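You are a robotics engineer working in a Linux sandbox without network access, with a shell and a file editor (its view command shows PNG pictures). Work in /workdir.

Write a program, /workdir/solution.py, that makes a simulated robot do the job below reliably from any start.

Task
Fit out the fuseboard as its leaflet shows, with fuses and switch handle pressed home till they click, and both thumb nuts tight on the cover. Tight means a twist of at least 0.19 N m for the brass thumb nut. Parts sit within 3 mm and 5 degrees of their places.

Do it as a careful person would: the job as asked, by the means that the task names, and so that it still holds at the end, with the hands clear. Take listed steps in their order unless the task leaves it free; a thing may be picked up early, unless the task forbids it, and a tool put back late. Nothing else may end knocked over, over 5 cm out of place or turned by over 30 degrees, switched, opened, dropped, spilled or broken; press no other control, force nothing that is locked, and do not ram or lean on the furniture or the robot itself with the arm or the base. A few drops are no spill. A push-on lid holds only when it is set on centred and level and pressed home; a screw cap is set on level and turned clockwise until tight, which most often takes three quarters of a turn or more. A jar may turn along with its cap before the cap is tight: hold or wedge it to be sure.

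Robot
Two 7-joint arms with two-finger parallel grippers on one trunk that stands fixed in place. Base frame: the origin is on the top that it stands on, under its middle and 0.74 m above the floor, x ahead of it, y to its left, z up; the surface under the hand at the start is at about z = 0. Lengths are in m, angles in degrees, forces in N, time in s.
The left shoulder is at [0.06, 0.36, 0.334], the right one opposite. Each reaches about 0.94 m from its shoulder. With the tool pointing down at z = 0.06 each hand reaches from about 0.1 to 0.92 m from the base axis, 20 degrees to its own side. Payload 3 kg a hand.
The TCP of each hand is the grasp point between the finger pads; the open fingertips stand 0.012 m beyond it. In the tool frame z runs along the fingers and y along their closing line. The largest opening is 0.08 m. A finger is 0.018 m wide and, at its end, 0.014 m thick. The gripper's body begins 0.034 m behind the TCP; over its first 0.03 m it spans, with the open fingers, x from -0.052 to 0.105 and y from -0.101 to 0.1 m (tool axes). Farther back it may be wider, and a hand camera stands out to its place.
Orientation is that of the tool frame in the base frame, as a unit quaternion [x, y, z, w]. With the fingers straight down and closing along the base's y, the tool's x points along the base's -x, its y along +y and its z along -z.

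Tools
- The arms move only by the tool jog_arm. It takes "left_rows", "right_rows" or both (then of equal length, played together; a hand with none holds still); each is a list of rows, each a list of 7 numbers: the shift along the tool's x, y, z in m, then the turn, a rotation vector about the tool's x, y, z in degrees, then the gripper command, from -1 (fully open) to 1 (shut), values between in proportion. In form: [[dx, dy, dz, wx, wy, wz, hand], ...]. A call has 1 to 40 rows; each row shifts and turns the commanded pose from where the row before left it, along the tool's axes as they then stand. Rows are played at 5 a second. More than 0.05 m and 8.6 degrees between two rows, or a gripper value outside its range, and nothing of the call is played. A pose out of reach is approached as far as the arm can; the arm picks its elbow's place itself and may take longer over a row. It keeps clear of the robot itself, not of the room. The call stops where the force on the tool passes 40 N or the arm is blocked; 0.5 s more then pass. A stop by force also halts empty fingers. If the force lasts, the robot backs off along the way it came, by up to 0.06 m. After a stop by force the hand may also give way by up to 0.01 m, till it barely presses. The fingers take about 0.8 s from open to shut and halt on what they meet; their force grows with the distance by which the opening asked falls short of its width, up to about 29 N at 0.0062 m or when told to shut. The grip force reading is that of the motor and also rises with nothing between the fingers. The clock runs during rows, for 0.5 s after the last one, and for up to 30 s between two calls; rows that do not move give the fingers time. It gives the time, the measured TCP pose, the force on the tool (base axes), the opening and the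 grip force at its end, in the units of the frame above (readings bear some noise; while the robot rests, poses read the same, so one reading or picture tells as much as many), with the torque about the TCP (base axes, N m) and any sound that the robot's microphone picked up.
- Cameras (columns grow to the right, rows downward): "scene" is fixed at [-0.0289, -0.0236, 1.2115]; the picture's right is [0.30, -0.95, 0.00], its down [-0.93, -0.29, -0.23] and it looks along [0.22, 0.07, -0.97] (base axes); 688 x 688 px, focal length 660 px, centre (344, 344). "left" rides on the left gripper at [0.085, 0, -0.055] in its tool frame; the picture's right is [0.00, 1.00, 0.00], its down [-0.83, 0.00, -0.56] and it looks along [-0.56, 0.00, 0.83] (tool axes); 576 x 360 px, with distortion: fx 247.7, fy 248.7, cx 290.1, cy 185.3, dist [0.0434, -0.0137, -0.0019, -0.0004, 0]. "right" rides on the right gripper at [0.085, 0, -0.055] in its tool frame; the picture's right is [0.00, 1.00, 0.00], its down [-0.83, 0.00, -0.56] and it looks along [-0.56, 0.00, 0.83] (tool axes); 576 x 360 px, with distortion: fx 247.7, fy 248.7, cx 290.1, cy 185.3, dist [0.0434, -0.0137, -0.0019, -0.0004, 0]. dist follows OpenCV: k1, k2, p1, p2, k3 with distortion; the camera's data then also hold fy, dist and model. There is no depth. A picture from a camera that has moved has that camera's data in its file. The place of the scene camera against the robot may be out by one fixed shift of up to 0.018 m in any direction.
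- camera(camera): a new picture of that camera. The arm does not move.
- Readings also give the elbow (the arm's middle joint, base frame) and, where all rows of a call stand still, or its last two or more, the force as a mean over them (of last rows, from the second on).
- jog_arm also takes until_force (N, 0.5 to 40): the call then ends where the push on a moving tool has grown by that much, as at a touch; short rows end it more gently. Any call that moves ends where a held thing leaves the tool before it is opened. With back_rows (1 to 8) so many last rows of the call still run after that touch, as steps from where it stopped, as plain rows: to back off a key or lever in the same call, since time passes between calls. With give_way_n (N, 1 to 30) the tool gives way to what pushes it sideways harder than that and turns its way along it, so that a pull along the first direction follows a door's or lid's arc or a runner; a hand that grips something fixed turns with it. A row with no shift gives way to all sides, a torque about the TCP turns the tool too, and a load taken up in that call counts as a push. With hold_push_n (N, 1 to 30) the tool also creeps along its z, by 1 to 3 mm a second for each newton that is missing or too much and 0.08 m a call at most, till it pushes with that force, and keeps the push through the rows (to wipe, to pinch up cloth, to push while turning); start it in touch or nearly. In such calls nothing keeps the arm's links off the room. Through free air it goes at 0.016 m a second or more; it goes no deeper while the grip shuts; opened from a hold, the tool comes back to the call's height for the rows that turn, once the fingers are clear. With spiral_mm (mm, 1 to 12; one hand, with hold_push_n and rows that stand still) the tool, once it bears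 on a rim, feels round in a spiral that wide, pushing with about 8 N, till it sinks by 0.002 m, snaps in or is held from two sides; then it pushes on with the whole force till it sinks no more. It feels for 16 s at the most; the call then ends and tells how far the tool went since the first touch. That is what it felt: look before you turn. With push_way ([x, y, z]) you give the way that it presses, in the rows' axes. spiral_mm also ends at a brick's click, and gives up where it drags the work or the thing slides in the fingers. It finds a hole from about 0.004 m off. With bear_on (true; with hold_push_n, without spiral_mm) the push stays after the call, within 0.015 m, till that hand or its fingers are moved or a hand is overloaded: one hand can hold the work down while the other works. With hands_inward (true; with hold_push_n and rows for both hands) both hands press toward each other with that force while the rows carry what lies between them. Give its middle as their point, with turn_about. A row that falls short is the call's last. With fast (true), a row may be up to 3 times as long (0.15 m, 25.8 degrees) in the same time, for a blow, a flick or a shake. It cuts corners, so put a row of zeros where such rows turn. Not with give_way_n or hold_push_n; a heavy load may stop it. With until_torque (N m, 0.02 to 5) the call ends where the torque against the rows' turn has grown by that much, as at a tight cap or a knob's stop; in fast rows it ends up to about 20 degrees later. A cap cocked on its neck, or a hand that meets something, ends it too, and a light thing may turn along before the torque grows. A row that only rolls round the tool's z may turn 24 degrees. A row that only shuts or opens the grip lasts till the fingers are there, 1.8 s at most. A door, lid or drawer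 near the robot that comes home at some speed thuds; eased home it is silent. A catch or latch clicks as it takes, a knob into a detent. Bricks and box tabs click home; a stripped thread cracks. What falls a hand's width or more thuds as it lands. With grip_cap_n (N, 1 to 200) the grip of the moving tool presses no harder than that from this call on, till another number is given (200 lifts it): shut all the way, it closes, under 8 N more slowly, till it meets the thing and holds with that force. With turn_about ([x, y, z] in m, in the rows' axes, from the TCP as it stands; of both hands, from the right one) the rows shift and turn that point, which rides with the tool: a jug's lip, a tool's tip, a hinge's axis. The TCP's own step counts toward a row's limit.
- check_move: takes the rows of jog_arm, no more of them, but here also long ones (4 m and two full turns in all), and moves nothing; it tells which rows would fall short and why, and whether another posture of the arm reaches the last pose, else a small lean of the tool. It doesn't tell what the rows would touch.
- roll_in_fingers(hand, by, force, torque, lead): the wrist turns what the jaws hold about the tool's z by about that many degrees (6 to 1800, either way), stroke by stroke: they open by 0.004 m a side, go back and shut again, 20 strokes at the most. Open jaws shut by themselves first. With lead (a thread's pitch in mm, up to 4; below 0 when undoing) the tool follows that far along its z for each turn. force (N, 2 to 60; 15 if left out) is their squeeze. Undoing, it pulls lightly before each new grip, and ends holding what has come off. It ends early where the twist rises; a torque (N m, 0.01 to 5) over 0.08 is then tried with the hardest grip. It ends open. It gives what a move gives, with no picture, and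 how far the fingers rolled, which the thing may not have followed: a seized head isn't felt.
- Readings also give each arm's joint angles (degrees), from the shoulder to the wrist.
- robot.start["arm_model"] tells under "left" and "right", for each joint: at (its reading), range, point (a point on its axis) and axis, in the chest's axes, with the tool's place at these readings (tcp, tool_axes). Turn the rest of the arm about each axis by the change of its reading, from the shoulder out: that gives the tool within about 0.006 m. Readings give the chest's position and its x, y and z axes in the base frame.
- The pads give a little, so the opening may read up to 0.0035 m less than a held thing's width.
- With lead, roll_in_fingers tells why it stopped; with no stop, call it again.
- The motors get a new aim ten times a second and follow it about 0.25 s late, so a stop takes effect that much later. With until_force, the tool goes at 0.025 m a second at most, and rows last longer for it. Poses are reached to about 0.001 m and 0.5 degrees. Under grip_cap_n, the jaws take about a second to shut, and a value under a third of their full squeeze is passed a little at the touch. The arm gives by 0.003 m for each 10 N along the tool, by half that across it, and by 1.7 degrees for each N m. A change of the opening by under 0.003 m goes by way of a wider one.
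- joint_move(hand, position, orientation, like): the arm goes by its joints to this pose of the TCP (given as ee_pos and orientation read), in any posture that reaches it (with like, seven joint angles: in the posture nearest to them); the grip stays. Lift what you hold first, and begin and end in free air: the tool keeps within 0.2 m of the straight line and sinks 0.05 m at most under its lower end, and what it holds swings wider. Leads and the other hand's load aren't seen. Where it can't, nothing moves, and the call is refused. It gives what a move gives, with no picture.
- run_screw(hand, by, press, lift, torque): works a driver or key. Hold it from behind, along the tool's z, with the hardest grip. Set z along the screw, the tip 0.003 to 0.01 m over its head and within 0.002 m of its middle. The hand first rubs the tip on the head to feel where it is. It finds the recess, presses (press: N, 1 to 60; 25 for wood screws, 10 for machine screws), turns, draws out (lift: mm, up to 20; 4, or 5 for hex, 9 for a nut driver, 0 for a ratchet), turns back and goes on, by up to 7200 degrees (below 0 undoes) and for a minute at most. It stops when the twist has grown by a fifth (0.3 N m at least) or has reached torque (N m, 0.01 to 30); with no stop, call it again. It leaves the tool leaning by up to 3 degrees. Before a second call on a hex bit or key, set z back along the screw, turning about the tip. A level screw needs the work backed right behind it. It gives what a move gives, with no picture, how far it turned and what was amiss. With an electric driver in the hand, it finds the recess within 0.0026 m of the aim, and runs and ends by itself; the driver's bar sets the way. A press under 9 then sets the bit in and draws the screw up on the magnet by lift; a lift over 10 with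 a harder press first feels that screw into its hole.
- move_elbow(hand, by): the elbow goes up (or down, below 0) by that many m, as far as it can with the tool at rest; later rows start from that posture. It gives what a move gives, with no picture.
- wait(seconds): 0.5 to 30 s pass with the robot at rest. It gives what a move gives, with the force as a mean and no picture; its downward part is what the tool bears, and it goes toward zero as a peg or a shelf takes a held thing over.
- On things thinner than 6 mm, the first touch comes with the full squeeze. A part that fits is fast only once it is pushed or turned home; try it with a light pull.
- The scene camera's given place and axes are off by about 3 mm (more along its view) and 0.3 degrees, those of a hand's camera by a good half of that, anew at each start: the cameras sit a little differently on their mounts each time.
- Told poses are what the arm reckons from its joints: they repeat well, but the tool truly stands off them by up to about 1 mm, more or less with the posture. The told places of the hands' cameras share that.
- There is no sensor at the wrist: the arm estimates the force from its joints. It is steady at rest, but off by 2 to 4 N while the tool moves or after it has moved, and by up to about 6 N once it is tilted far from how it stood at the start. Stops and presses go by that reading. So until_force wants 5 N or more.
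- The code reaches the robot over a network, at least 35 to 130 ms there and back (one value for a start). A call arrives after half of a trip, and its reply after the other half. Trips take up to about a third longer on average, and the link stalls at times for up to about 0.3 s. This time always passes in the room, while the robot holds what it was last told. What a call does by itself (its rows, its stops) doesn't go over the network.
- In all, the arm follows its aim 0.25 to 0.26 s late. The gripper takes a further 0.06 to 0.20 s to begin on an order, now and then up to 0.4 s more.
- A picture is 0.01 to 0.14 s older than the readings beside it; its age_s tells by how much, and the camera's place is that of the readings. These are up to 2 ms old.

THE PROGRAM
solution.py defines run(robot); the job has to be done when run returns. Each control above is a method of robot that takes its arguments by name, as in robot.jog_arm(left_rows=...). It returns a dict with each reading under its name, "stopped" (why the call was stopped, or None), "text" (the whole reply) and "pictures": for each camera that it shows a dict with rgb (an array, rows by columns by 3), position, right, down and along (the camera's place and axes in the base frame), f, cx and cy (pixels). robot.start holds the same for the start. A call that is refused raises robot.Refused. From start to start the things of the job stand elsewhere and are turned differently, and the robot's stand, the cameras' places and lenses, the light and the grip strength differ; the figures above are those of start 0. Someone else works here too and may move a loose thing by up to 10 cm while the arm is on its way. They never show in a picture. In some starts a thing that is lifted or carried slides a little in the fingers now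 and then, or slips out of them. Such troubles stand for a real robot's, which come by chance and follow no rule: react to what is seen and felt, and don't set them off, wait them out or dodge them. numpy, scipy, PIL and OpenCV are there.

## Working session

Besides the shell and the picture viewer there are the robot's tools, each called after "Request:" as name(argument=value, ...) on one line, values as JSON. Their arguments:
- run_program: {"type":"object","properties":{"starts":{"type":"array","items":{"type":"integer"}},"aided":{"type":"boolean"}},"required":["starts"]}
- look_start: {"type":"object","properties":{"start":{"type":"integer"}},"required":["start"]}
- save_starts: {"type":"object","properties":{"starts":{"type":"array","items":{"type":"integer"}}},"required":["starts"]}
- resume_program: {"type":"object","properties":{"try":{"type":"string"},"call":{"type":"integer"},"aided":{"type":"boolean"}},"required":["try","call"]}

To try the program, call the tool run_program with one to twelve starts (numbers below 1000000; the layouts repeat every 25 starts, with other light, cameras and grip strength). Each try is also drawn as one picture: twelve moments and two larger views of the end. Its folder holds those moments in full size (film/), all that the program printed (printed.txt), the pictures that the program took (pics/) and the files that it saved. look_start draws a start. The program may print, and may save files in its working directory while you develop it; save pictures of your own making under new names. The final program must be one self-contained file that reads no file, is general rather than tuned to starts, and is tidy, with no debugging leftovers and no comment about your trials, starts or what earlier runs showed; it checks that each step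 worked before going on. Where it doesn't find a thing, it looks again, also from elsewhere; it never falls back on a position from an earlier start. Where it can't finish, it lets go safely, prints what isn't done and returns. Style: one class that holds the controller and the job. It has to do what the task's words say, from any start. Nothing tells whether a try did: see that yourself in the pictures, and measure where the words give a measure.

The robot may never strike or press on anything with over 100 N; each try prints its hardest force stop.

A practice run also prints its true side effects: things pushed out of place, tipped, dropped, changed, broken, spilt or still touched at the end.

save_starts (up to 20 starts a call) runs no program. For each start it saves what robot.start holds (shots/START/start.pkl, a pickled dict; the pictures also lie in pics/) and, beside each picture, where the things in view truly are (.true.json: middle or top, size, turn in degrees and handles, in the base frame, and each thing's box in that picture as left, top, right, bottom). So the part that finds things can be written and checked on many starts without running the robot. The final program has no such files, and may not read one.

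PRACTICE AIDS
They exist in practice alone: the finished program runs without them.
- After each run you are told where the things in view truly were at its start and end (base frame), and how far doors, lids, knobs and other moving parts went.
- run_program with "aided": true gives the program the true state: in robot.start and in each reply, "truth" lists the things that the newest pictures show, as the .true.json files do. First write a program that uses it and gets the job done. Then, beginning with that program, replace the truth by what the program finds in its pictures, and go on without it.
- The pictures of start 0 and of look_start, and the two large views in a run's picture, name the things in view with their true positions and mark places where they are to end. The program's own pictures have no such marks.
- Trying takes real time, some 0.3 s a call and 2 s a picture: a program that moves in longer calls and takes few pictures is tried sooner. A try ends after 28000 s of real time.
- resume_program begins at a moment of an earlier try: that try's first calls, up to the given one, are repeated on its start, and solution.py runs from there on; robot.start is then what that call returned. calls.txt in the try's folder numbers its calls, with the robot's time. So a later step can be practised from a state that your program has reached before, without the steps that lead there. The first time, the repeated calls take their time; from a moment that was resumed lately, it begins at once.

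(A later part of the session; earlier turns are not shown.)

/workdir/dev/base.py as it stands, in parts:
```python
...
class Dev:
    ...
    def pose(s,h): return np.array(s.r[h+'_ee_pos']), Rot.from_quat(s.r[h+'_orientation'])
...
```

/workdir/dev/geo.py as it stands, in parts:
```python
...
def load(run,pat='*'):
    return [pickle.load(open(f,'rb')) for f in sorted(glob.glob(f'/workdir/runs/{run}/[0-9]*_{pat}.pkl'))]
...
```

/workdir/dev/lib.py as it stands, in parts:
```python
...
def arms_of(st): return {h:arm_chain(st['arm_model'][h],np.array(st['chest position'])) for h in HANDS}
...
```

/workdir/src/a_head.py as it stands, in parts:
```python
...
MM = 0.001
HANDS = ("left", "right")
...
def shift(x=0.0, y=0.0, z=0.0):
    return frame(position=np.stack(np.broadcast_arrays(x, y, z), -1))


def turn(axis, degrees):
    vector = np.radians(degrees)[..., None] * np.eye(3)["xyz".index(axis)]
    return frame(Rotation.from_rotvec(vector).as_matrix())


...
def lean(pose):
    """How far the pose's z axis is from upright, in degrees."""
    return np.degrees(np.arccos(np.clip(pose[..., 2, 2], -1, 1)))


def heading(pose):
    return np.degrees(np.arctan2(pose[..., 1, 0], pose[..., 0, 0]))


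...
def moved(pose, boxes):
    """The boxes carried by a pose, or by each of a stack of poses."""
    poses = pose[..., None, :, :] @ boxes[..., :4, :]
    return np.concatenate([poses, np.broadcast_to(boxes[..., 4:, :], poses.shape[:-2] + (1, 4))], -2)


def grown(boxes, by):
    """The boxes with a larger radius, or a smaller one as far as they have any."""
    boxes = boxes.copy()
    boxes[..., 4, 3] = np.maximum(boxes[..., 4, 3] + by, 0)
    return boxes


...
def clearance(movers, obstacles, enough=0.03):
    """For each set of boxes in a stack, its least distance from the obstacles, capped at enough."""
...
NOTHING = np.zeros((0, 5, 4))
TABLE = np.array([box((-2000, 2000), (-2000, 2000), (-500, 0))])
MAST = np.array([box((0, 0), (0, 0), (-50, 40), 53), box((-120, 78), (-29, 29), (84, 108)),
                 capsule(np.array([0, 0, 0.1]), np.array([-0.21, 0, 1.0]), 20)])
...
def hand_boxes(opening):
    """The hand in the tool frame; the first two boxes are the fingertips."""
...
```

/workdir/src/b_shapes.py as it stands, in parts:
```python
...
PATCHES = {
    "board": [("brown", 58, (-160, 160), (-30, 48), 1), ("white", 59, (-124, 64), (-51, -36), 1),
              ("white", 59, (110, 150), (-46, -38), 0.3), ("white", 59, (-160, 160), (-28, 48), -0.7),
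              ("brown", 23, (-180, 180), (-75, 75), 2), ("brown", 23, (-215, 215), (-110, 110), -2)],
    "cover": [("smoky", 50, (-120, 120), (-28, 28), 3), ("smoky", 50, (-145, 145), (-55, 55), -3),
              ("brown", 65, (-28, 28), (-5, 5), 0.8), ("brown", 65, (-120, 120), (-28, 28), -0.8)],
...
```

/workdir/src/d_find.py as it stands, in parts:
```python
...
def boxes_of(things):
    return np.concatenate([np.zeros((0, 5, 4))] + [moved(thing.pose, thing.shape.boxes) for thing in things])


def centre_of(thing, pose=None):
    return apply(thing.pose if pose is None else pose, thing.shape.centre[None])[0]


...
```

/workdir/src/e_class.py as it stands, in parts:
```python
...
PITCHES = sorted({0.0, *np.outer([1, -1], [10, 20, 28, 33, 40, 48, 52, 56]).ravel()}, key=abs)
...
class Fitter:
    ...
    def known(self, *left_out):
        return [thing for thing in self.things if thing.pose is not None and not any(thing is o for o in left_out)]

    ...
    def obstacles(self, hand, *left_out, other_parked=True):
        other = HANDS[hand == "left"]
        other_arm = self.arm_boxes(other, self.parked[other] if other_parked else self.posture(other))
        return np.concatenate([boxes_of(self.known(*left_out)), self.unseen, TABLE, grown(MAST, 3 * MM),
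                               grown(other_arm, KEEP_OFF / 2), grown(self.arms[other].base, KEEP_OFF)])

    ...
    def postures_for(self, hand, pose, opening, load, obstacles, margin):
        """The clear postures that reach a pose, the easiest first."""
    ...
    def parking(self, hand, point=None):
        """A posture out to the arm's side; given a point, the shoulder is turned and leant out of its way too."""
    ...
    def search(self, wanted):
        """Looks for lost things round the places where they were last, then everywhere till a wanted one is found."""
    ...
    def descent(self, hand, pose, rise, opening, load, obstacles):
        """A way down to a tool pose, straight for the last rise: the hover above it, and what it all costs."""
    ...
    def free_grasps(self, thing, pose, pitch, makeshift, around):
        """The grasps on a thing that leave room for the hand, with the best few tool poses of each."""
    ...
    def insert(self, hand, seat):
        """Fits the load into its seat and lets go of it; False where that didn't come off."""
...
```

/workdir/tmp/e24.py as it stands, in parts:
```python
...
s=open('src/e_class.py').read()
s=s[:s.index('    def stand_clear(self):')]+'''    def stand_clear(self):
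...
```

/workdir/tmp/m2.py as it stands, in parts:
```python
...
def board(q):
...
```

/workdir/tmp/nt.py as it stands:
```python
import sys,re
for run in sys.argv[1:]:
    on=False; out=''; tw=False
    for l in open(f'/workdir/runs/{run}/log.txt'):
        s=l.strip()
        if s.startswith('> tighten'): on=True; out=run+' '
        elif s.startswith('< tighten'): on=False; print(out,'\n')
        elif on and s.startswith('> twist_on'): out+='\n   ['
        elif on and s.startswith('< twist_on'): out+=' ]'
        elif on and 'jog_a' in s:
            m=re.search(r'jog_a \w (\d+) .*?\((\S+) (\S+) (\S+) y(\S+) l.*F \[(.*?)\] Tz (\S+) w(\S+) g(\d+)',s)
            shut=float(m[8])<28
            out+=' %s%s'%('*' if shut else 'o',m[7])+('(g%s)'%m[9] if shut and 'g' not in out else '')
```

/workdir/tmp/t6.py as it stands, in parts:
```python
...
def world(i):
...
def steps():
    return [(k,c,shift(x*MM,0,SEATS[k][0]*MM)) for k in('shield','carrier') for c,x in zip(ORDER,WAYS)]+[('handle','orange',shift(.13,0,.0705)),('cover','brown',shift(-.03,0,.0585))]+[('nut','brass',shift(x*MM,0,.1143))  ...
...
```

```bash
cd /workdir && mv tmp/nt.py tmp/nut_torque.py && rm -rf tmp/__pycache__ && export OMP_NUM_THREADS=1 OPENBLAS_NUM_THREADS=1 && timeout 570 python tmp/t6.py 2
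```

```text
 2 r0 r10!4 r10 [g sh (0.23,-0.50) l0: r28>28 w27!4 to (0.65,0.03) l0] l0 l10 r10 r0 l0 r0 l0 l0 [y ca (0.33,0.10) l95: r0>0 w23 skew12!4 to (0.59,0.07) l95] [y ca (0.59,0.07) l95: l33>62 w18!5 to (0.55,0.13) l0] l0 r28 r0 r10 [brass nut (0.22,-0.32) lean 0 FAIL] 77s/42
```

```bash
cd /workdir && ls shots/2 shots/2/pics; cat dev/data.py
```

```text
shots/2:
pics
start.pkl

shots/2/pics:
000_left.json
000_left.png
000_left.true.json
000_right.json
000_right.png
000_right.true.json
000_scene.json
000_scene.png
000_scene.true.json
import pickle,glob,json,numpy as np
def rundir(i): return sorted(glob.glob(f'/workdir/runs/01[012]_start{i}'))[0]
def shots(i,pat='*'): return [pickle.load(open(f,'rb')) for f in sorted(glob.glob(rundir(i)+f'/[0-9]*_{pat}.pkl'))]
def truth(i):
    out=[]
    L=[t for p in shots(i) for t in p['truth'] or []]+pickle.load(open(rundir(i)+'/start.pk','rb'))['truth']
    for t in L:
        if 'size' in t and not any(u['name']==t['name'] and np.linalg.norm(np.subtract(u['centre'],t['centre']))<.01 for u in out): out.append(t)
    return out
```

View /workdir/shots/2/pics/000_scene.png

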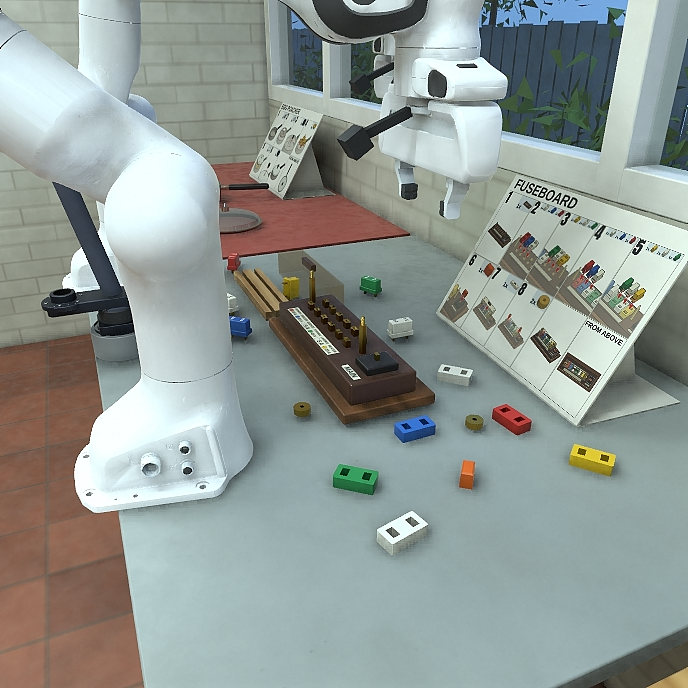

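```bash
cd /workdir && export OMP_NUM_THREADS=1 OPENBLAS_NUM_THREADS=1 && cat > tmp/t9.py <<'EOF'
import sys; sys.path.insert(0,'tmp')
from t6 import *
f=world(2); S=steps()
for t in f.things:
    if t.kind in PATCHES or t.kind=='nut': print(t.kind,t.pose[:3,3],heading(t.pose))
for h in HANDS: print(h,f.arms[h].point[0], f.arms[h].base[:,:3,3], f.arms[h].base[:,4])
# distance of the nearest things to a base in all layouts
for i in range(25):
    g=world(i); out=[]
    for t in g.things:
        if t.kind not in PATCHES:
            d=min(np.linalg.norm((centre_of(t)-a.point[0])[:2]) for a in g.arms.values())
            if d<.23: out.append('%s(%.2f,%.2f)d%.3f l%.0f'%(t.kind,*centre_of(t)[:2],d,lean(t.pose)))
    print(i,out)
EOF
python tmp/t9.py
```

```text
board [ 0.336 -0.201 -0.   ] -90.03447498885505
cover [0.401 0.141 0.   ] 90.49572687736885
rest [0.295 0.141 0.   ] 90.14126617469368
leaflet [ 0.672 -0.304  0.   ] -92.1894543705073
nut [ 0.432 -0.452  0.   ] -7.513459180592289e-07
nut [ 0.219 -0.325  0.   ] 1.599750837444863e-07
left [0.06  0.36  0.334] [[ 0.06   0.36   0.025]
 [-0.02   0.36   0.01 ]
 [ 0.025  0.36   0.022]] [[0.    0.    0.075 0.072]
 [0.06  0.08  0.01  0.014]
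 [0.035 0.    0.022 0.07 ]]
right [ 0.06  -0.36   0.334] [[ 0.06  -0.36   0.025]
 [-0.02  -0.36   0.01 ]
 [ 0.025 -0.36   0.022]] [[0.    0.    0.075 0.072]
 [0.06  0.08  0.01  0.014]
 [0.035 0.    0.022 0.07 ]]
0 ['shield(0.15,-0.17)d0.206 l0', 'carrier(0.21,0.39)d0.156 l0', 'handle(0.22,-0.22)d0.215 l0']
1 ['shield(0.28,-0.33)d0.220 l0', 'carrier(0.18,0.26)d0.158 l97', 'nut(0.28,-0.43)d0.226 l0', 'nut(0.22,-0.24)d0.197 l0']
2 ['shield(0.23,-0.50)d0.217 l0', 'carrier(0.28,0.31)d0.223 l0', 'nut(0.22,-0.32)d0.163 l0']
3 ['shield(0.21,-0.31)d0.155 l0', 'carrier(0.20,0.32)d0.144 l0', 'carrier(0.18,0.24)d0.168 l0']
4 ['shield(0.20,-0.28)d0.162 l0', 'shield(0.06,-0.20)d0.160 l0', 'carrier(0.09,0.49)d0.130 l97']
5 ['shield(0.23,-0.28)d0.189 l0', 'carrier(0.19,0.53)d0.209 l0', 'carrier(0.26,0.36)d0.195 l97', 'carrier(0.24,0.48)d0.214 l0', 'nut(0.18,-0.17)d0.224 l0']
6 ['carrier(0.19,0.41)d0.140 l0', 'handle(0.10,-0.16)d0.203 l0']
7 ['shield(0.25,-0.25)d0.223 l0', 'carrier(0.20,0.24)d0.181 l0', 'carrier(0.19,0.36)d0.131 l0', 'nut(0.26,-0.34)d0.199 l0']
8 ['carrier(0.12,0.48)d0.133 l0', 'carrier(0.08,0.56)d0.204 l0', 'carrier(0.17,0.43)d0.133 l0']
9 ['carrier(0.26,0.43)d0.214 l97']
10 ['carrier(0.11,0.20)d0.163 l0', 'carrier(0.19,0.51)d0.196 l0', 'nut(0.26,-0.28)d0.213 l0']
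11 ['carrier(0.17,0.44)d0.141 l0', 'carrier(0.13,0.20)d0.174 l0', 'carrier(0.19,0.31)d0.144 l0']
12 ['shield(0.14,-0.17)d0.206 l0', 'carrier(0.22,0.30)d0.170 l0']
13 ['shield(0.23,-0.32)d0.177 l0', 'carrier(0.06,0.20)d0.163 l0', 'carrier(0.21,0.45)d0.179 l0', 'nut(0.25,-0.43)d0.207 l0']
14 ['shield(0.18,-0.22)d0.187 l0', 'shield(0.26,-0.45)d0.217 l0']
15 ['shield(0.13,-0.20)d0.177 l0', 'shield(0.25,-0.31)d0.191 l0', 'carrier(0.22,0.32)d0.167 l0']
16 ['shield(0.16,-0.52)d0.190 l0', 'shield(0.24,-0.37)d0.182 l0', 'carrier(0.17,0.24)d0.159 l0']
17 ['shield(0.21,-0.25)d0.185 l0', 'carrier(0.19,0.48)d0.179 l0', 'nut(0.09,-0.24)d0.120 l0']
18 ['carrier(0.13,0.47)d0.129 l0', 'carrier(0.17,0.23)d0.164 l0', 'carrier(0.20,0.40)d0.145 l0']
19 ['shield(0.20,-0.46)d0.177 l0', 'shield(0.20,-0.29)d0.163 l0', 'carrier(0.14,0.16)d0.217 l0']
20 ['shield(0.21,-0.30)d0.161 l0', 'carrier(0.03,0.15)d0.210 l0', 'nut(0.15,-0.24)d0.149 l0']
21 ['shield(0.24,-0.32)d0.185 l0', 'carrier(0.15,0.51)d0.172 l0', 'carrier(0.22,0.38)d0.157 l97']
22 ['shield(0.17,-0.47)d0.154 l0', 'carrier(0.17,0.23)d0.170 l0', 'carrier(0.25,0.35)d0.194 l0']
23 ['shield(0.28,-0.30)d0.225 l0', 'shield(0.21,-0.49)d0.197 l0', 'shield(0.14,-0.20)d0.180 l0', 'carrier(0.10,0.17)d0.189 l0', 'carrier(0.20,0.20)d0.209 l0', 'nut(0.15,-0.57)d0.226 l0']
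24 ['shield(0.24,-0.43)d0.196 l0', 'carrier(0.11,0.15)d0.218 l0', 'carrier(0.23,0.27)d0.187 l0']
```

```bash
cd /workdir && export OMP_NUM_THREADS=1 OPENBLAS_NUM_THREADS=1 && cat > tmp/t9.py <<'EOF'
import sys; sys.path.insert(0,'tmp')
from t6 import *
import lib,t6
def setup(upto):
    f=world(2); S=steps()
    for k,c,seat in S[:upto]:
        t=[t for t in f.things if t.kind==k and t.paint==c and t.seat is None][0]; t.seat=seat; t.pose=f.board.pose@seat
    t=[t for t in f.things if t.kind=='nut' and t.pose[0,3]<.25][0]
    return f,t
for upto in (15,13,0):
  for ko in (.03,.02,.01):
    lib.KEEP_OFF=t6.KEEP_OFF=ko
    f,t=setup(upto)
    f.parked['right']=f.parking('right',centre_of(t))
    bases=[grown(arm.base,ko) for arm in f.arms.values()]
    around=np.concatenate([boxes_of(f.known(t)),TABLE,grown(MAST,3*MM),*bases])
    out=[]
    for pitch in PITCHES:
        for g in f.free_grasps(t,t.pose,pitch,True,around):
            ok=''
            for h in HANDS:
                obs=f.obstacles(h,t)
                ps=f.postures_for(h,g.tools[0],g.openings[0],NOTHING,obs,2*MM)
                ok+=h[0].upper() if ps and f.descent(h,g.tools[0],.04,g.openings[0],moved(g.holds[0],t.shape.boxes),obs) else h[0] if ps else ''
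            out.append('p%.0f y%.0f c%.1f %s'%(pitch,heading(g.tools[0]),g.costs[0],ok))
    print(upto,ko,out,flush=True)
EOF
timeout 570 python tmp/t9.py
```

```text
15 0.03 []
15 0.02 []
15 0.01 ['p10 y-0 c2.6 Lr']
13 0.03 []
13 0.02 ['p0 y30 c0.8 Lr']
13 0.01 ['p0 y30 c0.8 Lr', 'p10 y-0 c2.6 Lr', 'p10 y15 c1.7 lr']
0 0.03 ['p0 y30 c2.1 Lr']
0 0.02 ['p0 y30 c0.8 Lr']
0 0.01 ['p0 y30 c0.8 Lr', 'p10 y-0 c2.6 Lr', 'p10 y15 c1.7 lr']
```

```bash
cd /workdir && ls dev tmp | head -120 | tr '\n' ' '; echo; grep -h "check \|REFUSED" runs/023_start20/log.txt | cut -c1-260 | head -12; grep -l "KEEP\|check_move" dev/*.py
```

```text
dev: base.py data.py e1.py e2.py e3.py e4.py e5.py e6.py geo.py kin0.py lib.py measure.py sum.py tail.py x_arm.py x_fun.py x_like.py x_mast.py x_nut.py x_roll.py x_self.py x_tw.py  tmp: M.pkl a.png b.png ba.py big0.pkl big1.pkl big10.pkl big11.pkl big12.pkl big13.pkl big14.pkl big15.pkl big16.pkl big17.pkl big18.pkl big19.pkl big2.pkl big20.pkl big21.pkl big22.pkl big23.pkl big24.pkl big3.pkl big4.pkl big5.pkl big6.pkl big7.pkl big8.pkl big9.pkl c.png col.py crops.py e20.py e21.py e22.py e23.py e24.py e30.py ed.py fail_1_16.pkl fail_1_20.pkl fail_1_28.pkl fail_1_8.pkl fake.py h.png lay.png leaf.py m0.png m1.png m1.py m2.png m2.py m3.png m3.py m4.png mm.py mont.py n.png nut_torque.py o1.py o1.txt o2.py o2.txt offL.npy ov.py pa.txt pb.txt pk.py pole.py qb.pkl qb2.pkl reach.py s.png src_bak1 src_bak2 src_bak3 src_bak4 t1.py t2.py t3.py t4.py t5.py t6.py t7.py t8.py t9.py tr.py tr2.py u1.py u2.py u3.py u4.py v.png v1.py v2.py 
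    REFUSED joint_move it found no way there; nothing moved [  77.   56.   -3.   60.    4.   44. -184.]
    REFUSED joint_move it found no way there; nothing moved [  77.   56.   -3.   60.    4.   44. -184.]
    REFUSED joint_move it found no way there; nothing moved [  77.   56.   -3.   60.    4.   44. -184.]
    #53 check left hand would fall short: row 6 (row 6: the arm would meet the other arm; short by 0.026 m and 3.0 degrees; no clear posture reaches the last pose from here; it does with the tool turned by [-15.0, 
    REFUSED joint_move it found no way there; nothing moved [77. 56. -3. 60.  4. 44. -4.]
    REFUSED joint_move it found no way there; nothing moved [77. 56. -3. 60.  4. 44. -4.]
    REFUSED joint_move it found no way there; nothing moved [ 74.  53.  -3.  63.   4.  45. -47.]
    REFUSED joint_move it found no way there; nothing moved [ 73.  52.  -3.  64.   4.  45. -68.]
    REFUSED joint_move it found no way there; nothing moved [ 73.  51.  -3.  64.   4.  45. -79.]
    REFUSED joint_move it found no way there; nothing moved [ 73.  52.  -3.  64.   4.  45. -68.]
    REFUSED joint_move it found no way there; nothing moved [ 74.  53.  -3.  63.   4.  45. -47.]
    REFUSED joint_move it found no way there; nothing moved [ 74.  53.  -3.  63.   4.  45. -57.]
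dev/e2.py
dev/e3.py
dev/tail.py
dev/x_mast.py
dev/x_self.py
```

```bash
cd /workdir && cat dev/x_self.py dev/x_mast.py; grep -l "" runs/*/log.txt | xargs grep -l "^left\b.*yaw\|selfrow" 2>/dev/null | head; ls runs | tr '\n' ' '; python dev/sum.py 023_start20 37 98 230 | head -90
```

```text
def experiment(robot):
    f = Fitter(robot); R = robot._r; out = []
    f.park("right"); f.park("left")
    def probe(hand, poses, tag):
        rows = []; at = f.tool(hand)
        for p in poses:
            m = inverse(at) @ p; rows.append([*m[:3, 3].tolist(), *Rotation.from_matrix(m[:3, :3]).as_rotvec(degrees=True).tolist(), 0.0]); at = p
        try: t = R.check_move(**{hand + "_rows": rows})["text"]
        except R.Refused as e: t = "REFUSED " + str(e)
        out.append(dict(tag=tag, hand=hand, poses=poses, text=t, q={h: f.posture(h) for h in HANDS}))
    f.unseen = NOTHING
    f.grip("left", 0.04)
    for yaw in (0, -90, 180, 90):
        p = pointing_down((0.4, -0.25, 0.33), yaw)
        q = f.postures_for("left", p, hand_boxes(.04), f.obstacles("left"), 0.01); f.travel("left", q[0])
        for z, pitch in product((0.02, 0.06, 0.12, 0.185), (0, 20, -20)):
            probe("left", [pointing_down((0.06 + r * np.cos(.4), -0.36 + r * np.sin(.4), z), yaw + 23, pitch) for r in np.arange(0.36, 0.07, -0.01)], ("far", yaw, z, pitch))
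    for yaw in (0, -90, 180, 90):
        p = pointing_down((0.45, 0.36, 0.33), yaw)
        q = f.postures_for("left", p, hand_boxes(.04), f.obstacles("left"), 0.01); f.travel("left", q[0])
        for z, tilt in product((0.02, 0.06, 0.12, 0.185), (0, 15, 30, 45)):
            probe("left", [shift(0.06 + r, 0.36, z) @ turn("y", tilt) @ pointing_down((0, 0, 0), yaw) for r in np.arange(0.36, 0.07, -0.01)], ("own", yaw, z, tilt))
    pickle.dump((out, f.arms), open("probe.pkl", "wb"))
def experiment(robot):
    f = Fitter(robot); R = robot._r; out = []
    f.park("right"); f.park("left")
    def probe(hand, poses, tag):
        rows = []; at = f.tool(hand)
        for p in poses:
            m = inverse(at) @ p; rows.append([*m[:3, 3].tolist(), *Rotation.from_matrix(m[:3, :3]).as_rotvec(degrees=True).tolist(), 0.0]); at = p
        try: t = R.check_move(**{hand + "_rows": rows})["text"]
        except R.Refused as e: t = "REFUSED " + str(e)
        out.append(dict(tag=tag, hand=hand, poses=poses, text=t, q={h: f.posture(h) for h in HANDS}))
    f.unseen = NOTHING
    f.grip("left", 0.04)
    for yaw in (0, -90, 180, 90):
        p = pointing_down((0.33, 0.0, 0.33), yaw)
        q = f.postures_for("left", p, .04, NOTHING, f.obstacles("left"), 0.01); f.travel("left", q[0])
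        for z, y in product((0.012, 0.06, 0.185), (0, -0.04, 0.08)):
            probe("left", [pointing_down((x, y, z), yaw) for x in np.arange(0.26, -0.0, -0.0075)], ("x", yaw, z, y))
        for z in (0.012, 0.06):
            probe("left", [shift(x, 0, z) @ turn("y", 30.0) @ pointing_down((0, 0, 0), yaw) for x in np.arange(0.26, -0.0, -0.0075)], ("tilt", yaw, z, 0))
    pickle.dump((out, f.arms), open("probe.pkl", "wb"))
003_start4 004_start4 005_start4 006_start4 007_start13 008_start4 009_start4 010_start0 010_start1 010_start2 010_start4 010_start5 010_start6 011_start10 011_start11 011_start12 011_start13 011_start14 011_start15 011_start3 011_start7 011_start8 011_start9 012_start16 012_start17 012_start18 012_start19 012_start20 012_start21 012_start22 012_start23 012_start24 013_start0 014_start0 014_start3 015_start1 015_start3 016_start0 016_start3 016_start8 017_start3 018_start3 019_start19 020_start20 021_start0 021_start1 021_start20 022_start20 023_start0 023_start20 023_start5 023_start9 024_start20 025_start20 026_start20 obs <brown cover (343.0 468.2 -0.0 y177.5 l0.0) 0.63> moved 2.6 0.2
obs <red shield (335.9 -469.2 -0.3 y103.8 l0.0) 0.72>  NEW
obs <blue shield (95.1 -41.3 0.5 y44.7 l0.0) 0.67>  NEW
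obs <white shield (442.5 -94.0 0.5 y16.8 l0.0) 0.87>  NEW
obs <green shield (317.1 -399.6 -0.4 y5.9 l0.0) 0.70>  NEW
obs <white shield (209.9 -303.3 -0.3 y166.4 l0.0) 0.88>  NEW
obs <yellow shield (477.2 -183.6 0.5 y158.2 l0.0) 0.73>  NEW
obs <red carrier (423.3 126.8 0.3 y98.2 l0.0) 0.66>  NEW
obs <blue carrier (419.7 -5.4 0.3 y128.3 l0.0) 0.70>  NEW
obs <white carrier (405.7 257.7 0.3 y121.1 l0.0) 0.69>  NEW
obs <green carrier (26.1 155.0 -0.0 y160.3 l0.0) 0.63>  NEW
obs <white carrier (95.3 79.9 0.4 y127.6 l0.0) 0.71>  NEW
obs <yellow carrier (456.7 374.0 0.4 y140.7 l0.0) 0.71>  NEW
obs <orange handle (515.5 -377.1 -0.1 y96.7 l0.0) 0.75>  NEW
obs <brass nut (151.7 -242.8 0.1 y0.0 l0.0) 0.76>  NEW
obs <brass nut (400.5 -377.5 -0.2 y0.0 l0.0) 0.77>  NEW
observe took 50.6
<None board (285.2 -50.0 -0.0 y-89.9 l0.0) 0.00>
<brown cover (343.0 468.2 -0.0 y177.5 l0.0) 0.63>
<None rest (242.2 289.7 -0.0 y90.2 l0.0) 0.00>
<None leaflet (629.9 31.8 -0.0 y-91.2 l0.0) 0.00>
<red shield (335.7 -469.2 -0.3 y103.8 l0.0) 0.72>
<blue shield (95.2 -41.3 0.5 y44.7 l0.0) 0.67>
<white shield (442.4 -94.0 0.5 y16.8 l0.0) 0.87>
<green shield (316.9 -399.7 -0.4 y5.9 l0.0) 0.70>
<white shield (209.7 -303.3 -0.3 y166.4 l0.0) 0.88>
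<yellow shield (477.1 -183.6 0.5 y158.2 l0.0) 0.73>
<red carrier (423.3 126.7 0.3 y98.0 l0.0) 0.66>
<blue carrier (419.7 -5.4 0.3 y128.3 l0.0) 0.70>
<white carrier (405.7 257.7 0.3 y120.9 l0.0) 0.69>
<green carrier (26.2 154.9 -0.0 y160.1 l0.0) 0.63>
<white carrier (95.4 79.9 0.4 y127.6 l0.0) 0.71>
<yellow carrier (456.6 374.1 0.4 y140.6 l0.0) 0.71>
<orange handle (515.3 -377.2 -0.1 y96.8 l0.0) 0.75>
<brass nut (151.6 -242.7 0.1 y0.1 l0.0) 0.76>
<brass nut (400.4 -377.5 -0.2 y0.1 l0.0) 0.77>
mount left [ 0.1597  3.0411 -3.5879] [-0.0126  0.0752  0.2033]
mount right [-0.5823  0.0861 -4.8203] [-0.022   0.0236 -0.1976]
< survey None 72.1s
CHECKPOINT 37
> install shield -110
< plan_next_move <plan right c3.5 pick(335.9 -469.8 19.8 y-76.2 l170.0) hold(2.9 0.0 19.9 y-180.0 l170.0) open 63.2 to(285.0 60.0 58.5 y90.1 l0.0)> 2.4s
> fetch <red shield (335.7 -469.2 -0.3 y103.8 l0.0) 0.72> <plan right c3.5 pick(335.9 -469.8 19.8 y-76.2 l170.0) hold(2.9 0.0 19.9 y-180.0 l170.0) open 63.2 to(285.0 60.0 58.5 y90.1 l0.0)>
#38 t112 joint l   (518.4 447.1 259.6 y63.6 l170.4) F [1.2 -0.4 -0.7] Tz 0.03 w0.0 g19 [-37 -7 29 137 -7 54 -121] off3
#39 t115 joint l   (127.0 766.0 360.2 y-144.5 l179.8) F [0.4 0.1 0.7] Tz -0.05 w0.0 g19 [-79 -25 -1 140 -1 65 -44] off1
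#40 t116 r 1  (127.7 -766.0 360.9 y144.5 l179.8) F [2.0 0.1 1.0] Tz 0.07 w63.6 g0
#41 t120 joint r   (447.9 -514.2 185.2 y-76.1 l170.1) F [0.3 -1.1 -0.1] Tz 0.22 w63.6 g0 [40 -12 -66 148 -4 43 -125] off2
obs <red shield (335.2 -469.7 -0.3 y103.7 l0.0) 0.74> moved 0.8 0.1
obs <orange handle (515.3 -379.3 -0.1 y95.0 l0.0) 0.75> moved 2.1 1.9
obs <brass nut (400.1 -378.6 -0.2 y0.1 l0.0) 0.81> moved 1.1 0.0
#44 t123 r 6  (335.2 -470.1 59.9 y-76.2 l170.2) F [-0.8 -1.6 0.2] Tz 0.03 w63.6 g0
obs <red shield (279.5 -454.9 0.4 y103.4 l0.0) 0.87> moved 57.6 0.3
obs <green shield (316.2 -399.4 -0.2 y5.5 l0.0) 0.81> moved 0.8 0.4
#46 t125 r 7  (447.0 -514.2 185.3 y-76.2 l170.0) F [-0.4 -0.3 0.2] Tz 0.17 w63.6 g0
< fetch False
< plan_next_move <plan left c3.2 pick(279.2 -453.7 20.7 y-76.6 l160.0) hold(-5.7 -0.0 19.5 y180.0 l160.0) open 63.2 to(285.0 60.0 58.5 y-89.9 l0.0)> 1.9s
> fetch <red shield (279.5 -454.9 0.4 y103.4 l0.0) 0.87> <plan left c3.2 pick(279.2 -453.7 20.7 y-76.6 l160.0) hold(-5.7 -0.0 19.5 y180.0 l160.0) open 63.2 to(285.0 60.0 58.5 y-89.9 l0.0)>
#47 t130 joint r   (132.0 -731.8 294.8 y151.6 l147.1) F [-0.4 0.1 0.3] Tz 0.28 w63.6 g0 [-23 -12 -58 130 0 89 -44] off1
#48 t131 l 1  (127.8 766.2 360.6 y-144.6 l179.7) F [1.0 -0.6 -0.7] Tz 0.01 w63.6 g0
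#49 t134 joint l   (472.1 380.0 360.8 y68.7 l179.8) F [-0.3 0.1 0.0] Tz -0.1 w63.6 g0 [-4 -25 1 140 0 65 -114] off1
#50 t136 joint l   (601.1 -32.5 337.3 y-3.0 l170.2) F [0.4 0.7 -0.8] Tz -0.17 w63.6 g0 [37 16 -1 100 2 55 -149] off0
REFUSED joint_move it found no way there; nothing moved [  77.   56.   -3.   60.    4.   44. -184.]
#51 t138 joint l   (499.5 -273.2 273.8 y-39.1 l165.2) F [1.1 -1.6 -0.1] Tz -0.09 w63.6 g0 [55 36 0 80 2 50 -166] off2
REFUSED joint_move it found no way there; nothing moved [  77.   56.   -3.   60.    4.   44. -184.]
#52 t139 joint l   (402.7 -375.6 232.3 y-57.5 l162.6) F [1.0 -0.7 -0.5] Tz -0.15 w63.6 g0 [67 46 -4 70 5 47 -176] off1
REFUSED joint_move it found no way there; nothing moved [  77.   56.   -3.   60.    4.   44. -184.]
#53 check left hand would fall short: row 6 (row 6: the arm would meet the other arm; short by 0.026 m and 3.0 degrees; no clear posture reaches the last pose from here; it does with the tool turned by [-15.0,
TRAVEL FAILED left [  77.   56.   -3.   60.    4.   44. -184.] from [  67.   46.   -4.   70.    5.   47. -176.]
< fetch False
< plan_next_move <plan left c3.2 pick(279.2 -453.7 20.7 y103.4 l160.0) hold(5.7 0.0 19.5 y-0.0 l160.0) open 63.2 to(285.0 60.0 58.5 y-89.9 l0.0)> 1.9s
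> fetch <red shield (279.5 -454.9 0.4 y103.4 l0.0) 0.87> <plan left c3.2 pick(279.2 -453.7 20.7 y103.4 l160.0) hold(5.7 0.0 19.5 y-0.0 l160.0) open 63.2 to(285.0 60.0 58.5 y-89.9 l0.0)>
#54 t143 l 1  (402.8 -375.5 231.4 y-57.3 l162.4) F [0.9 -0.2 -0.2] Tz -0.09 w63.6 g0
REFUSED joint_move it found no way there; nothing moved [77. 56. -3. 60.  4. 44. -4.]
#55 t146 joint l   (343.8 -418.3 208.1 y22.6 l161.5) F [0.4 -0.7 -0.7] Tz -0.08 w63.6 g0 [72 51 -4 65 5 46 -90] off1
REFUSED joint_move it found no way there; nothing moved [77. 56. -3. 60.  4. 44. -4.]
REFUSED joint_move it found no way there; nothing moved [ 74.  53.  -3.  63.   4.  45. -47.]
REFUSED joint_move it found no way there; nothing moved [ 73.  52.  -3.  64.   4.  45. -68.]
REFUSED joint_move it found no way there; nothing moved [ 73.  51.  -3.  64.   4.  45. -79.]
#57 t147 l 2  (335.6 -423.2 205.8 y32.1 l161.0) F [1.0 -0.3 -0.2] Tz -0.16 w63.6 g0
REFUSED joint_move it found no way there; nothing moved [ 73.  52.  -3.  64.   4.  45. -68.]
#59 t149 l 2  (327.3 -428.2 203.4 y41.6 l161.0) F [0.2 0.4 -0.1] Tz -0.18 w63.6 g0
REFUSED joint_move it found no way there; nothing moved [ 74.  53.  -3.  63.   4.  45. -47.]
REFUSED joint_move it found no way there; nothing moved [ 74.  53.  -3.  63.   4.  45. -57.]
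#61 t150 l 2  (320.3 -432.5 199.4 y51.7 l160.9) F [-0.4 0.4 -1.1] Tz -0.06 w63.6 g0
REFUSED joint_move it found no way there; nothing moved [ 74.  53.  -3.  63.   4.  45. -47.]
#63 t152 l 2  (311.8 -437.4 197.0 y61.5 l160.8) F [1.3 -0.1 -1.0] Tz -0.2 w63.6 g0
REFUSED joint_move it found no way there; nothing moved [77. 56. -3. 60.  4. 44. -4.]
REFUSED joint_move it found no way there; nothing moved [ 76.  55.  -3.  61.   4.  44. -25.]
REFUSED joint_move it found no way there; nothing moved [ 75.  54.  -3.  62.   4.  45. -36.]
#65 t154 l 2  (304.0 -441.2 194.1 y71.6 l160.5) F [-0.1 -1.2 0.3] Tz 0.09 w63.6 g0Exception ignored on flushing sys.stdout:
BrokenPipeError: [Errno 32] Broken pipe
```

```bash
cd /workdir && export OMP_NUM_THREADS=1 OPENBLAS_NUM_THREADS=1 && ls runs/*/probe.pkl && cat > tmp/t10.py <<'EOF'
import sys; sys.path.insert(0,'dev')
from lib import *
out,arms=pickle.load(open(sys.argv[1],'rb'))
arms=arms_of(pickle.load(open('shots/20/start.pkl','rb')))
for o in out:
    if o['tag'][0]!='far' or o['tag'][2]>.07: continue
    m=re.search(r'row (\d+): ([^;]*); short by ([\d.]+)',o['text'])
    if not m: print(o['tag'],o['text'][:80]); continue
    k=int(m[1])-1; p=o['poses'][k]; hb=hand_boxes(.04)
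    g=[clearance(moved(p,hb[j:j+1]),arms['right'].base,.2) for j in range(len(hb))]
    g2=[clearance(moved(p,hb[j:j+1]),arms['right'].links[:1],.2) for j in range(len(hb))]
    print(o['tag'],'r %.3f'%np.hypot(p[0,3]-.06,p[1,3]+.36),m[2][-22:],m[3],'base',(np.array(g)*1e3).round().astype(int)[2:],'col',(np.array(g2)*1e3).round().astype(int)[4:])
EOF
python tmp/t10.py $(ls runs/*/probe.pkl | head -1)
```

```text
runs/019_start19/probe.pkl
runs/020_start20/probe.pkl
('far', 0, 0.02, 0) r 0.200  meet the robot's body 0.011 base [119 119 106  97 155  38  18  89  84] col [118 109 167  50  30  92  90]
('far', 0, 0.02, 20) r 0.170  meet the robot's body 0.011 base [ 90  90  90  87 138  35  21 104  93] col [102  99 150  47  30 110 105]
('far', 0, 0.02, -20) r 0.220  meet the robot's body 0.009 base [127 127 107  84 143  28  21  59  57] col [119  96 155  40  33  27  67]
('far', 0, 0.06, 0) r 0.200  meet the robot's body 0.012 base [119 119 106  98 155  40  19 104  98] col [118 109 167  50  30  92  90]
('far', 0, 0.06, 20) r 0.170 uld meet the other arm 0.009 base [ 90  90  90  87 138  35  31 116  93] col [102  99 150  47  30 110 105]
('far', 0, 0.06, -20) r 0.260 uld meet the other arm 0.005 base [167 167 147 128 186  69  61 111 109] col [159 136 195  80  73  67 107]
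('far', -90, 0.02, 0) r 0.200  meet the robot's body 0.007 base [148  81  27  26 114 121 118  89  53] col [ 39  38 126 133 134  92  58]
('far', -90, 0.02, 20) r 0.200  meet the robot's body 0.01 base [148  81  27  26 113 120 115  90  55] col [ 39  38 125 132 127  92  58]
('far', -90, 0.02, -20) r 0.200  meet the robot's body 0.005 base [148  81  27  26 112 120 126  90  55] col [ 39  38 124 132 142  92  58]
('far', -90, 0.06, 0) r 0.200  meet the robot's body 0.007 base [148  81  27  27 114 122 123 104  70] col [ 39  38 126 133 134  92  58]
('far', -90, 0.06, 20) r 0.200  meet the robot's body 0.01 base [148  81  27  27 113 122 122 105  71] col [ 39  38 124 132 126  92  58]
('far', -90, 0.06, -20) r 0.200  meet the robot's body 0.005 base [148  81  27  27 113 122 127 105  71] col [ 39  38 124 132 142  92  58]
('far', 180, 0.02, 0) r 0.160 uld meet the other arm 0.004 base [ 79  79  66  57  36 108 162  51  32] col [ 78  69  48 120 174  52  35]
('far', 180, 0.02, 20) r 0.210 uld meet the other arm 0.005 base [117 117  97  74  58 121 187  50  33] col [109  86  70 133 199  17  43]
('far', 180, 0.02, -20) r 0.130  meet the robot's body 0.007 base [ 50  50  50  47  24  98 149  65  39] col [ 62  59  36 110 161  70  51]
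('far', 180, 0.06, 0) r 0.180 uld meet the other arm 0.007 base [ 99  99  86  78  56 129 182  86  68] col [ 98  89  68 140 194  72  55]
('far', 180, 0.06, 20) r 0.260 uld meet the other arm 0.005 base [167 167 147 128 108 179 200 111  94] col [159 136 120 183 200  67  93]
('far', 180, 0.06, -20) r 0.130  meet the robot's body 0.007 base [ 50  50  50  47  24  98 149  80  46] col [ 62  59  36 110 161  70  51]
('far', 90, 0.02, 0) r 0.200  meet the robot's body 0.005 base [ 81 148  27  26 114 121 128  89  53] col [ 39  38 126 133 130  92  58]
('far', 90, 0.02, 20) r 0.200  meet the robot's body 0.005 base [ 81 148  27  26 112 120 118  90  55] col [ 39  38 125 132 127  92  58]
('far', 90, 0.02, -20) r 0.200  meet the robot's body 0.005 base [ 81 148  27  26 112 121 135  90  55] col [ 39  38 124 133 139  92  58]
('far', 90, 0.06, 0) r 0.200  meet the robot's body 0.005 base [ 81 148  27  27 114 122 129 104  70] col [ 39  38 126 133 130  92  58]
('far', 90, 0.06, 20) r 0.200  meet the robot's body 0.005 base [ 81 148  27  27 112 122 122 105  71] col [ 39  38 124 132 126  92  58]
('far', 90, 0.06, -20) r 0.200  meet the robot's body 0.01 base [ 81 148  27  27 113 122 135 105  71] col [ 39  38 124 132 139  92  58]
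```

```bash
cd /workdir && export OMP_NUM_THREADS=1 OPENBLAS_NUM_THREADS=1 && cat > tmp/t11.py <<'EOF'
import sys; sys.path.insert(0,'tmp')
from t6 import *
def setup(upto):
    f=world(2); S=steps()
    for k,c,seat in S[:upto]:
        t=[t for t in f.things if t.kind==k and t.paint==c and t.seat is None][0]; t.seat=seat; t.pose=f.board.pose@seat
    t=[t for t in f.things if t.kind=='nut' and t.pose[0,3]<.25][0]
    return f,t
for upto in (15,13,0):
    f,t=setup(upto); c=centre_of(t)
    things=np.concatenate([boxes_of(f.known(t)),TABLE]); base=np.concatenate([f.arms['right'].base, grown(f.arms['right'].links[:1],-.012)])
    res=[]
    for yaw in np.arange(0.,360,5):
      for pitch in np.arange(-30.,41,5):
       for roll in (0.,-7.,7.):
        x,y,z=np.array(list(product((-6,-3,0,3,6),(0,),(0,2,4,6)))).T*MM
        tools=shift(c[0],c[1],.0145+z)@turn('z',yaw)@turn('x',roll)@turn('y',180+pitch)@shift(x,y,0)
        hb=moved(tools,hand_boxes(.036))
        a,b=clearance(hb,things,.05),clearance(hb,base,.06)-.03
        m=np.minimum(a,b); k=m.argmax()
        res.append((m[k],heading(tools[k]),pitch,roll,x[k],z[k],a[k],b[k]))
    res.sort(key=lambda r:-r[0])
    print(upto)
    for r in res[:14]: print('   m %.1f yaw %.0f p %.0f roll %.0f x %.0f z %.0f things %.1f base %.1f'%(r[0]*1e3,r[1],r[2],r[3],*(np.array(r[4:])*1e3)))
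EOF
timeout 570 python tmp/t11.py
```

```text
15
   m -1.0 yaw 5 p 0 roll 7 x -6 z 6 things 0.5 base -1.0
   m -1.1 yaw 10 p 0 roll 0 x -6 z 6 things -0.7 base -1.1
   m -1.2 yaw 14 p 5 roll -7 x 6 z 6 things -1.2 base -0.8
   m -1.3 yaw 10 p 5 roll 0 x 6 z 6 things -1.1 base -1.3
   m -1.4 yaw 6 p 5 roll 7 x 6 z 6 things -1.2 base -1.4
   m -1.4 yaw 9 p 5 roll -7 x 6 z 6 things -1.3 base -1.4
   m -2.3 yaw 5 p 0 roll 0 x -6 z 6 things -0.5 base -2.3
   m -2.3 yaw -0 p 0 roll 0 x -3 z 6 things -2.3 base -1.8
   m -2.5 yaw 5 p 5 roll 0 x 6 z 6 things 1.1 base -2.5
   m -2.6 yaw -0 p 0 roll 7 x -6 z 6 things -0.6 base -2.6
   m -2.7 yaw 15 p 0 roll -7 x -6 z 6 things -2.7 base -0.6
   m -2.7 yaw 10 p 0 roll -7 x -6 z 6 things -2.7 base -1.2
   m -2.8 yaw -5 p 0 roll 0 x 0 z 6 things -2.8 base -2.4
   m -3.0 yaw 1 p 5 roll 7 x 6 z 6 things 1.6 base -3.0
13
   m 3.8 yaw 20 p 0 roll 7 x 3 z 6 things 3.8 base 5.4
   m 3.7 yaw 20 p 0 roll 0 x 3 z 6 things 3.7 base 6.1
   m 3.4 yaw 25 p 0 roll -7 x 3 z 6 things 3.4 base 5.7
   m 3.4 yaw 25 p 0 roll 0 x 3 z 6 things 3.4 base 3.8
   m 2.2 yaw 15 p 0 roll 7 x 3 z 6 things 2.2 base 7.2
   m 1.5 yaw 25 p 0 roll 7 x 3 z 6 things 1.5 base 2.5
   m 1.4 yaw 20 p -5 roll 0 x -3 z 6 things 1.4 base 2.9
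   m 0.8 yaw 30 p 0 roll -7 x 3 z 6 things 0.8 base 3.0
   m 0.6 yaw 25 p -5 roll 0 x 0 z 6 things 0.6 base 3.4
   m 0.4 yaw 30 p 0 roll 0 x 3 z 6 things 2.6 base 0.4
   m -0.3 yaw 14 p -5 roll 7 x -6 z 6 things -0.3 base 1.1
   m -0.3 yaw 19 p -5 roll 7 x -6 z 6 things -0.3 base -0.1
   m -0.4 yaw 30 p 0 roll 7 x 6 z 6 things -0.4 base 1.4
   m -0.6 yaw 10 p 0 roll 7 x -6 z 6 things 0.9 base -0.6
0
   m 4.0 yaw 20 p 0 roll 7 x 3 z 6 things 4.0 base 5.4
   m 3.7 yaw 20 p 0 roll 0 x 3 z 6 things 3.7 base 6.1
   m 3.4 yaw 25 p 0 roll -7 x 3 z 6 things 3.4 base 5.7
   m 3.4 yaw 25 p 0 roll 0 x 3 z 6 things 3.4 base 3.8
   m 3.2 yaw 25 p 0 roll 7 x 6 z 6 things 3.2 base 5.4
   m 3.2 yaw 30 p 0 roll 0 x 6 z 6 things 3.2 base 3.2
   m 2.2 yaw 15 p 0 roll 7 x 3 z 6 things 2.2 base 7.2
   m 1.4 yaw 20 p -5 roll 0 x -3 z 6 things 1.4 base 2.9
   m 1.4 yaw 30 p 0 roll 7 x 6 z 6 things 4.7 base 1.4
   m 0.9 yaw 30 p -5 roll 0 x 3 z 6 things 0.9 base 2.7
   m 0.8 yaw 25 p -5 roll 0 x 0 z 6 things 0.8 base 3.4
   m 0.8 yaw 30 p 0 roll -7 x 3 z 6 things 0.8 base 3.0
   m -0.3 yaw 14 p -5 roll 7 x -6 z 6 things -0.3 base 1.1
   m -0.3 yaw 19 p -5 roll 7 x -6 z 6 things -0.3 base -0.1
```

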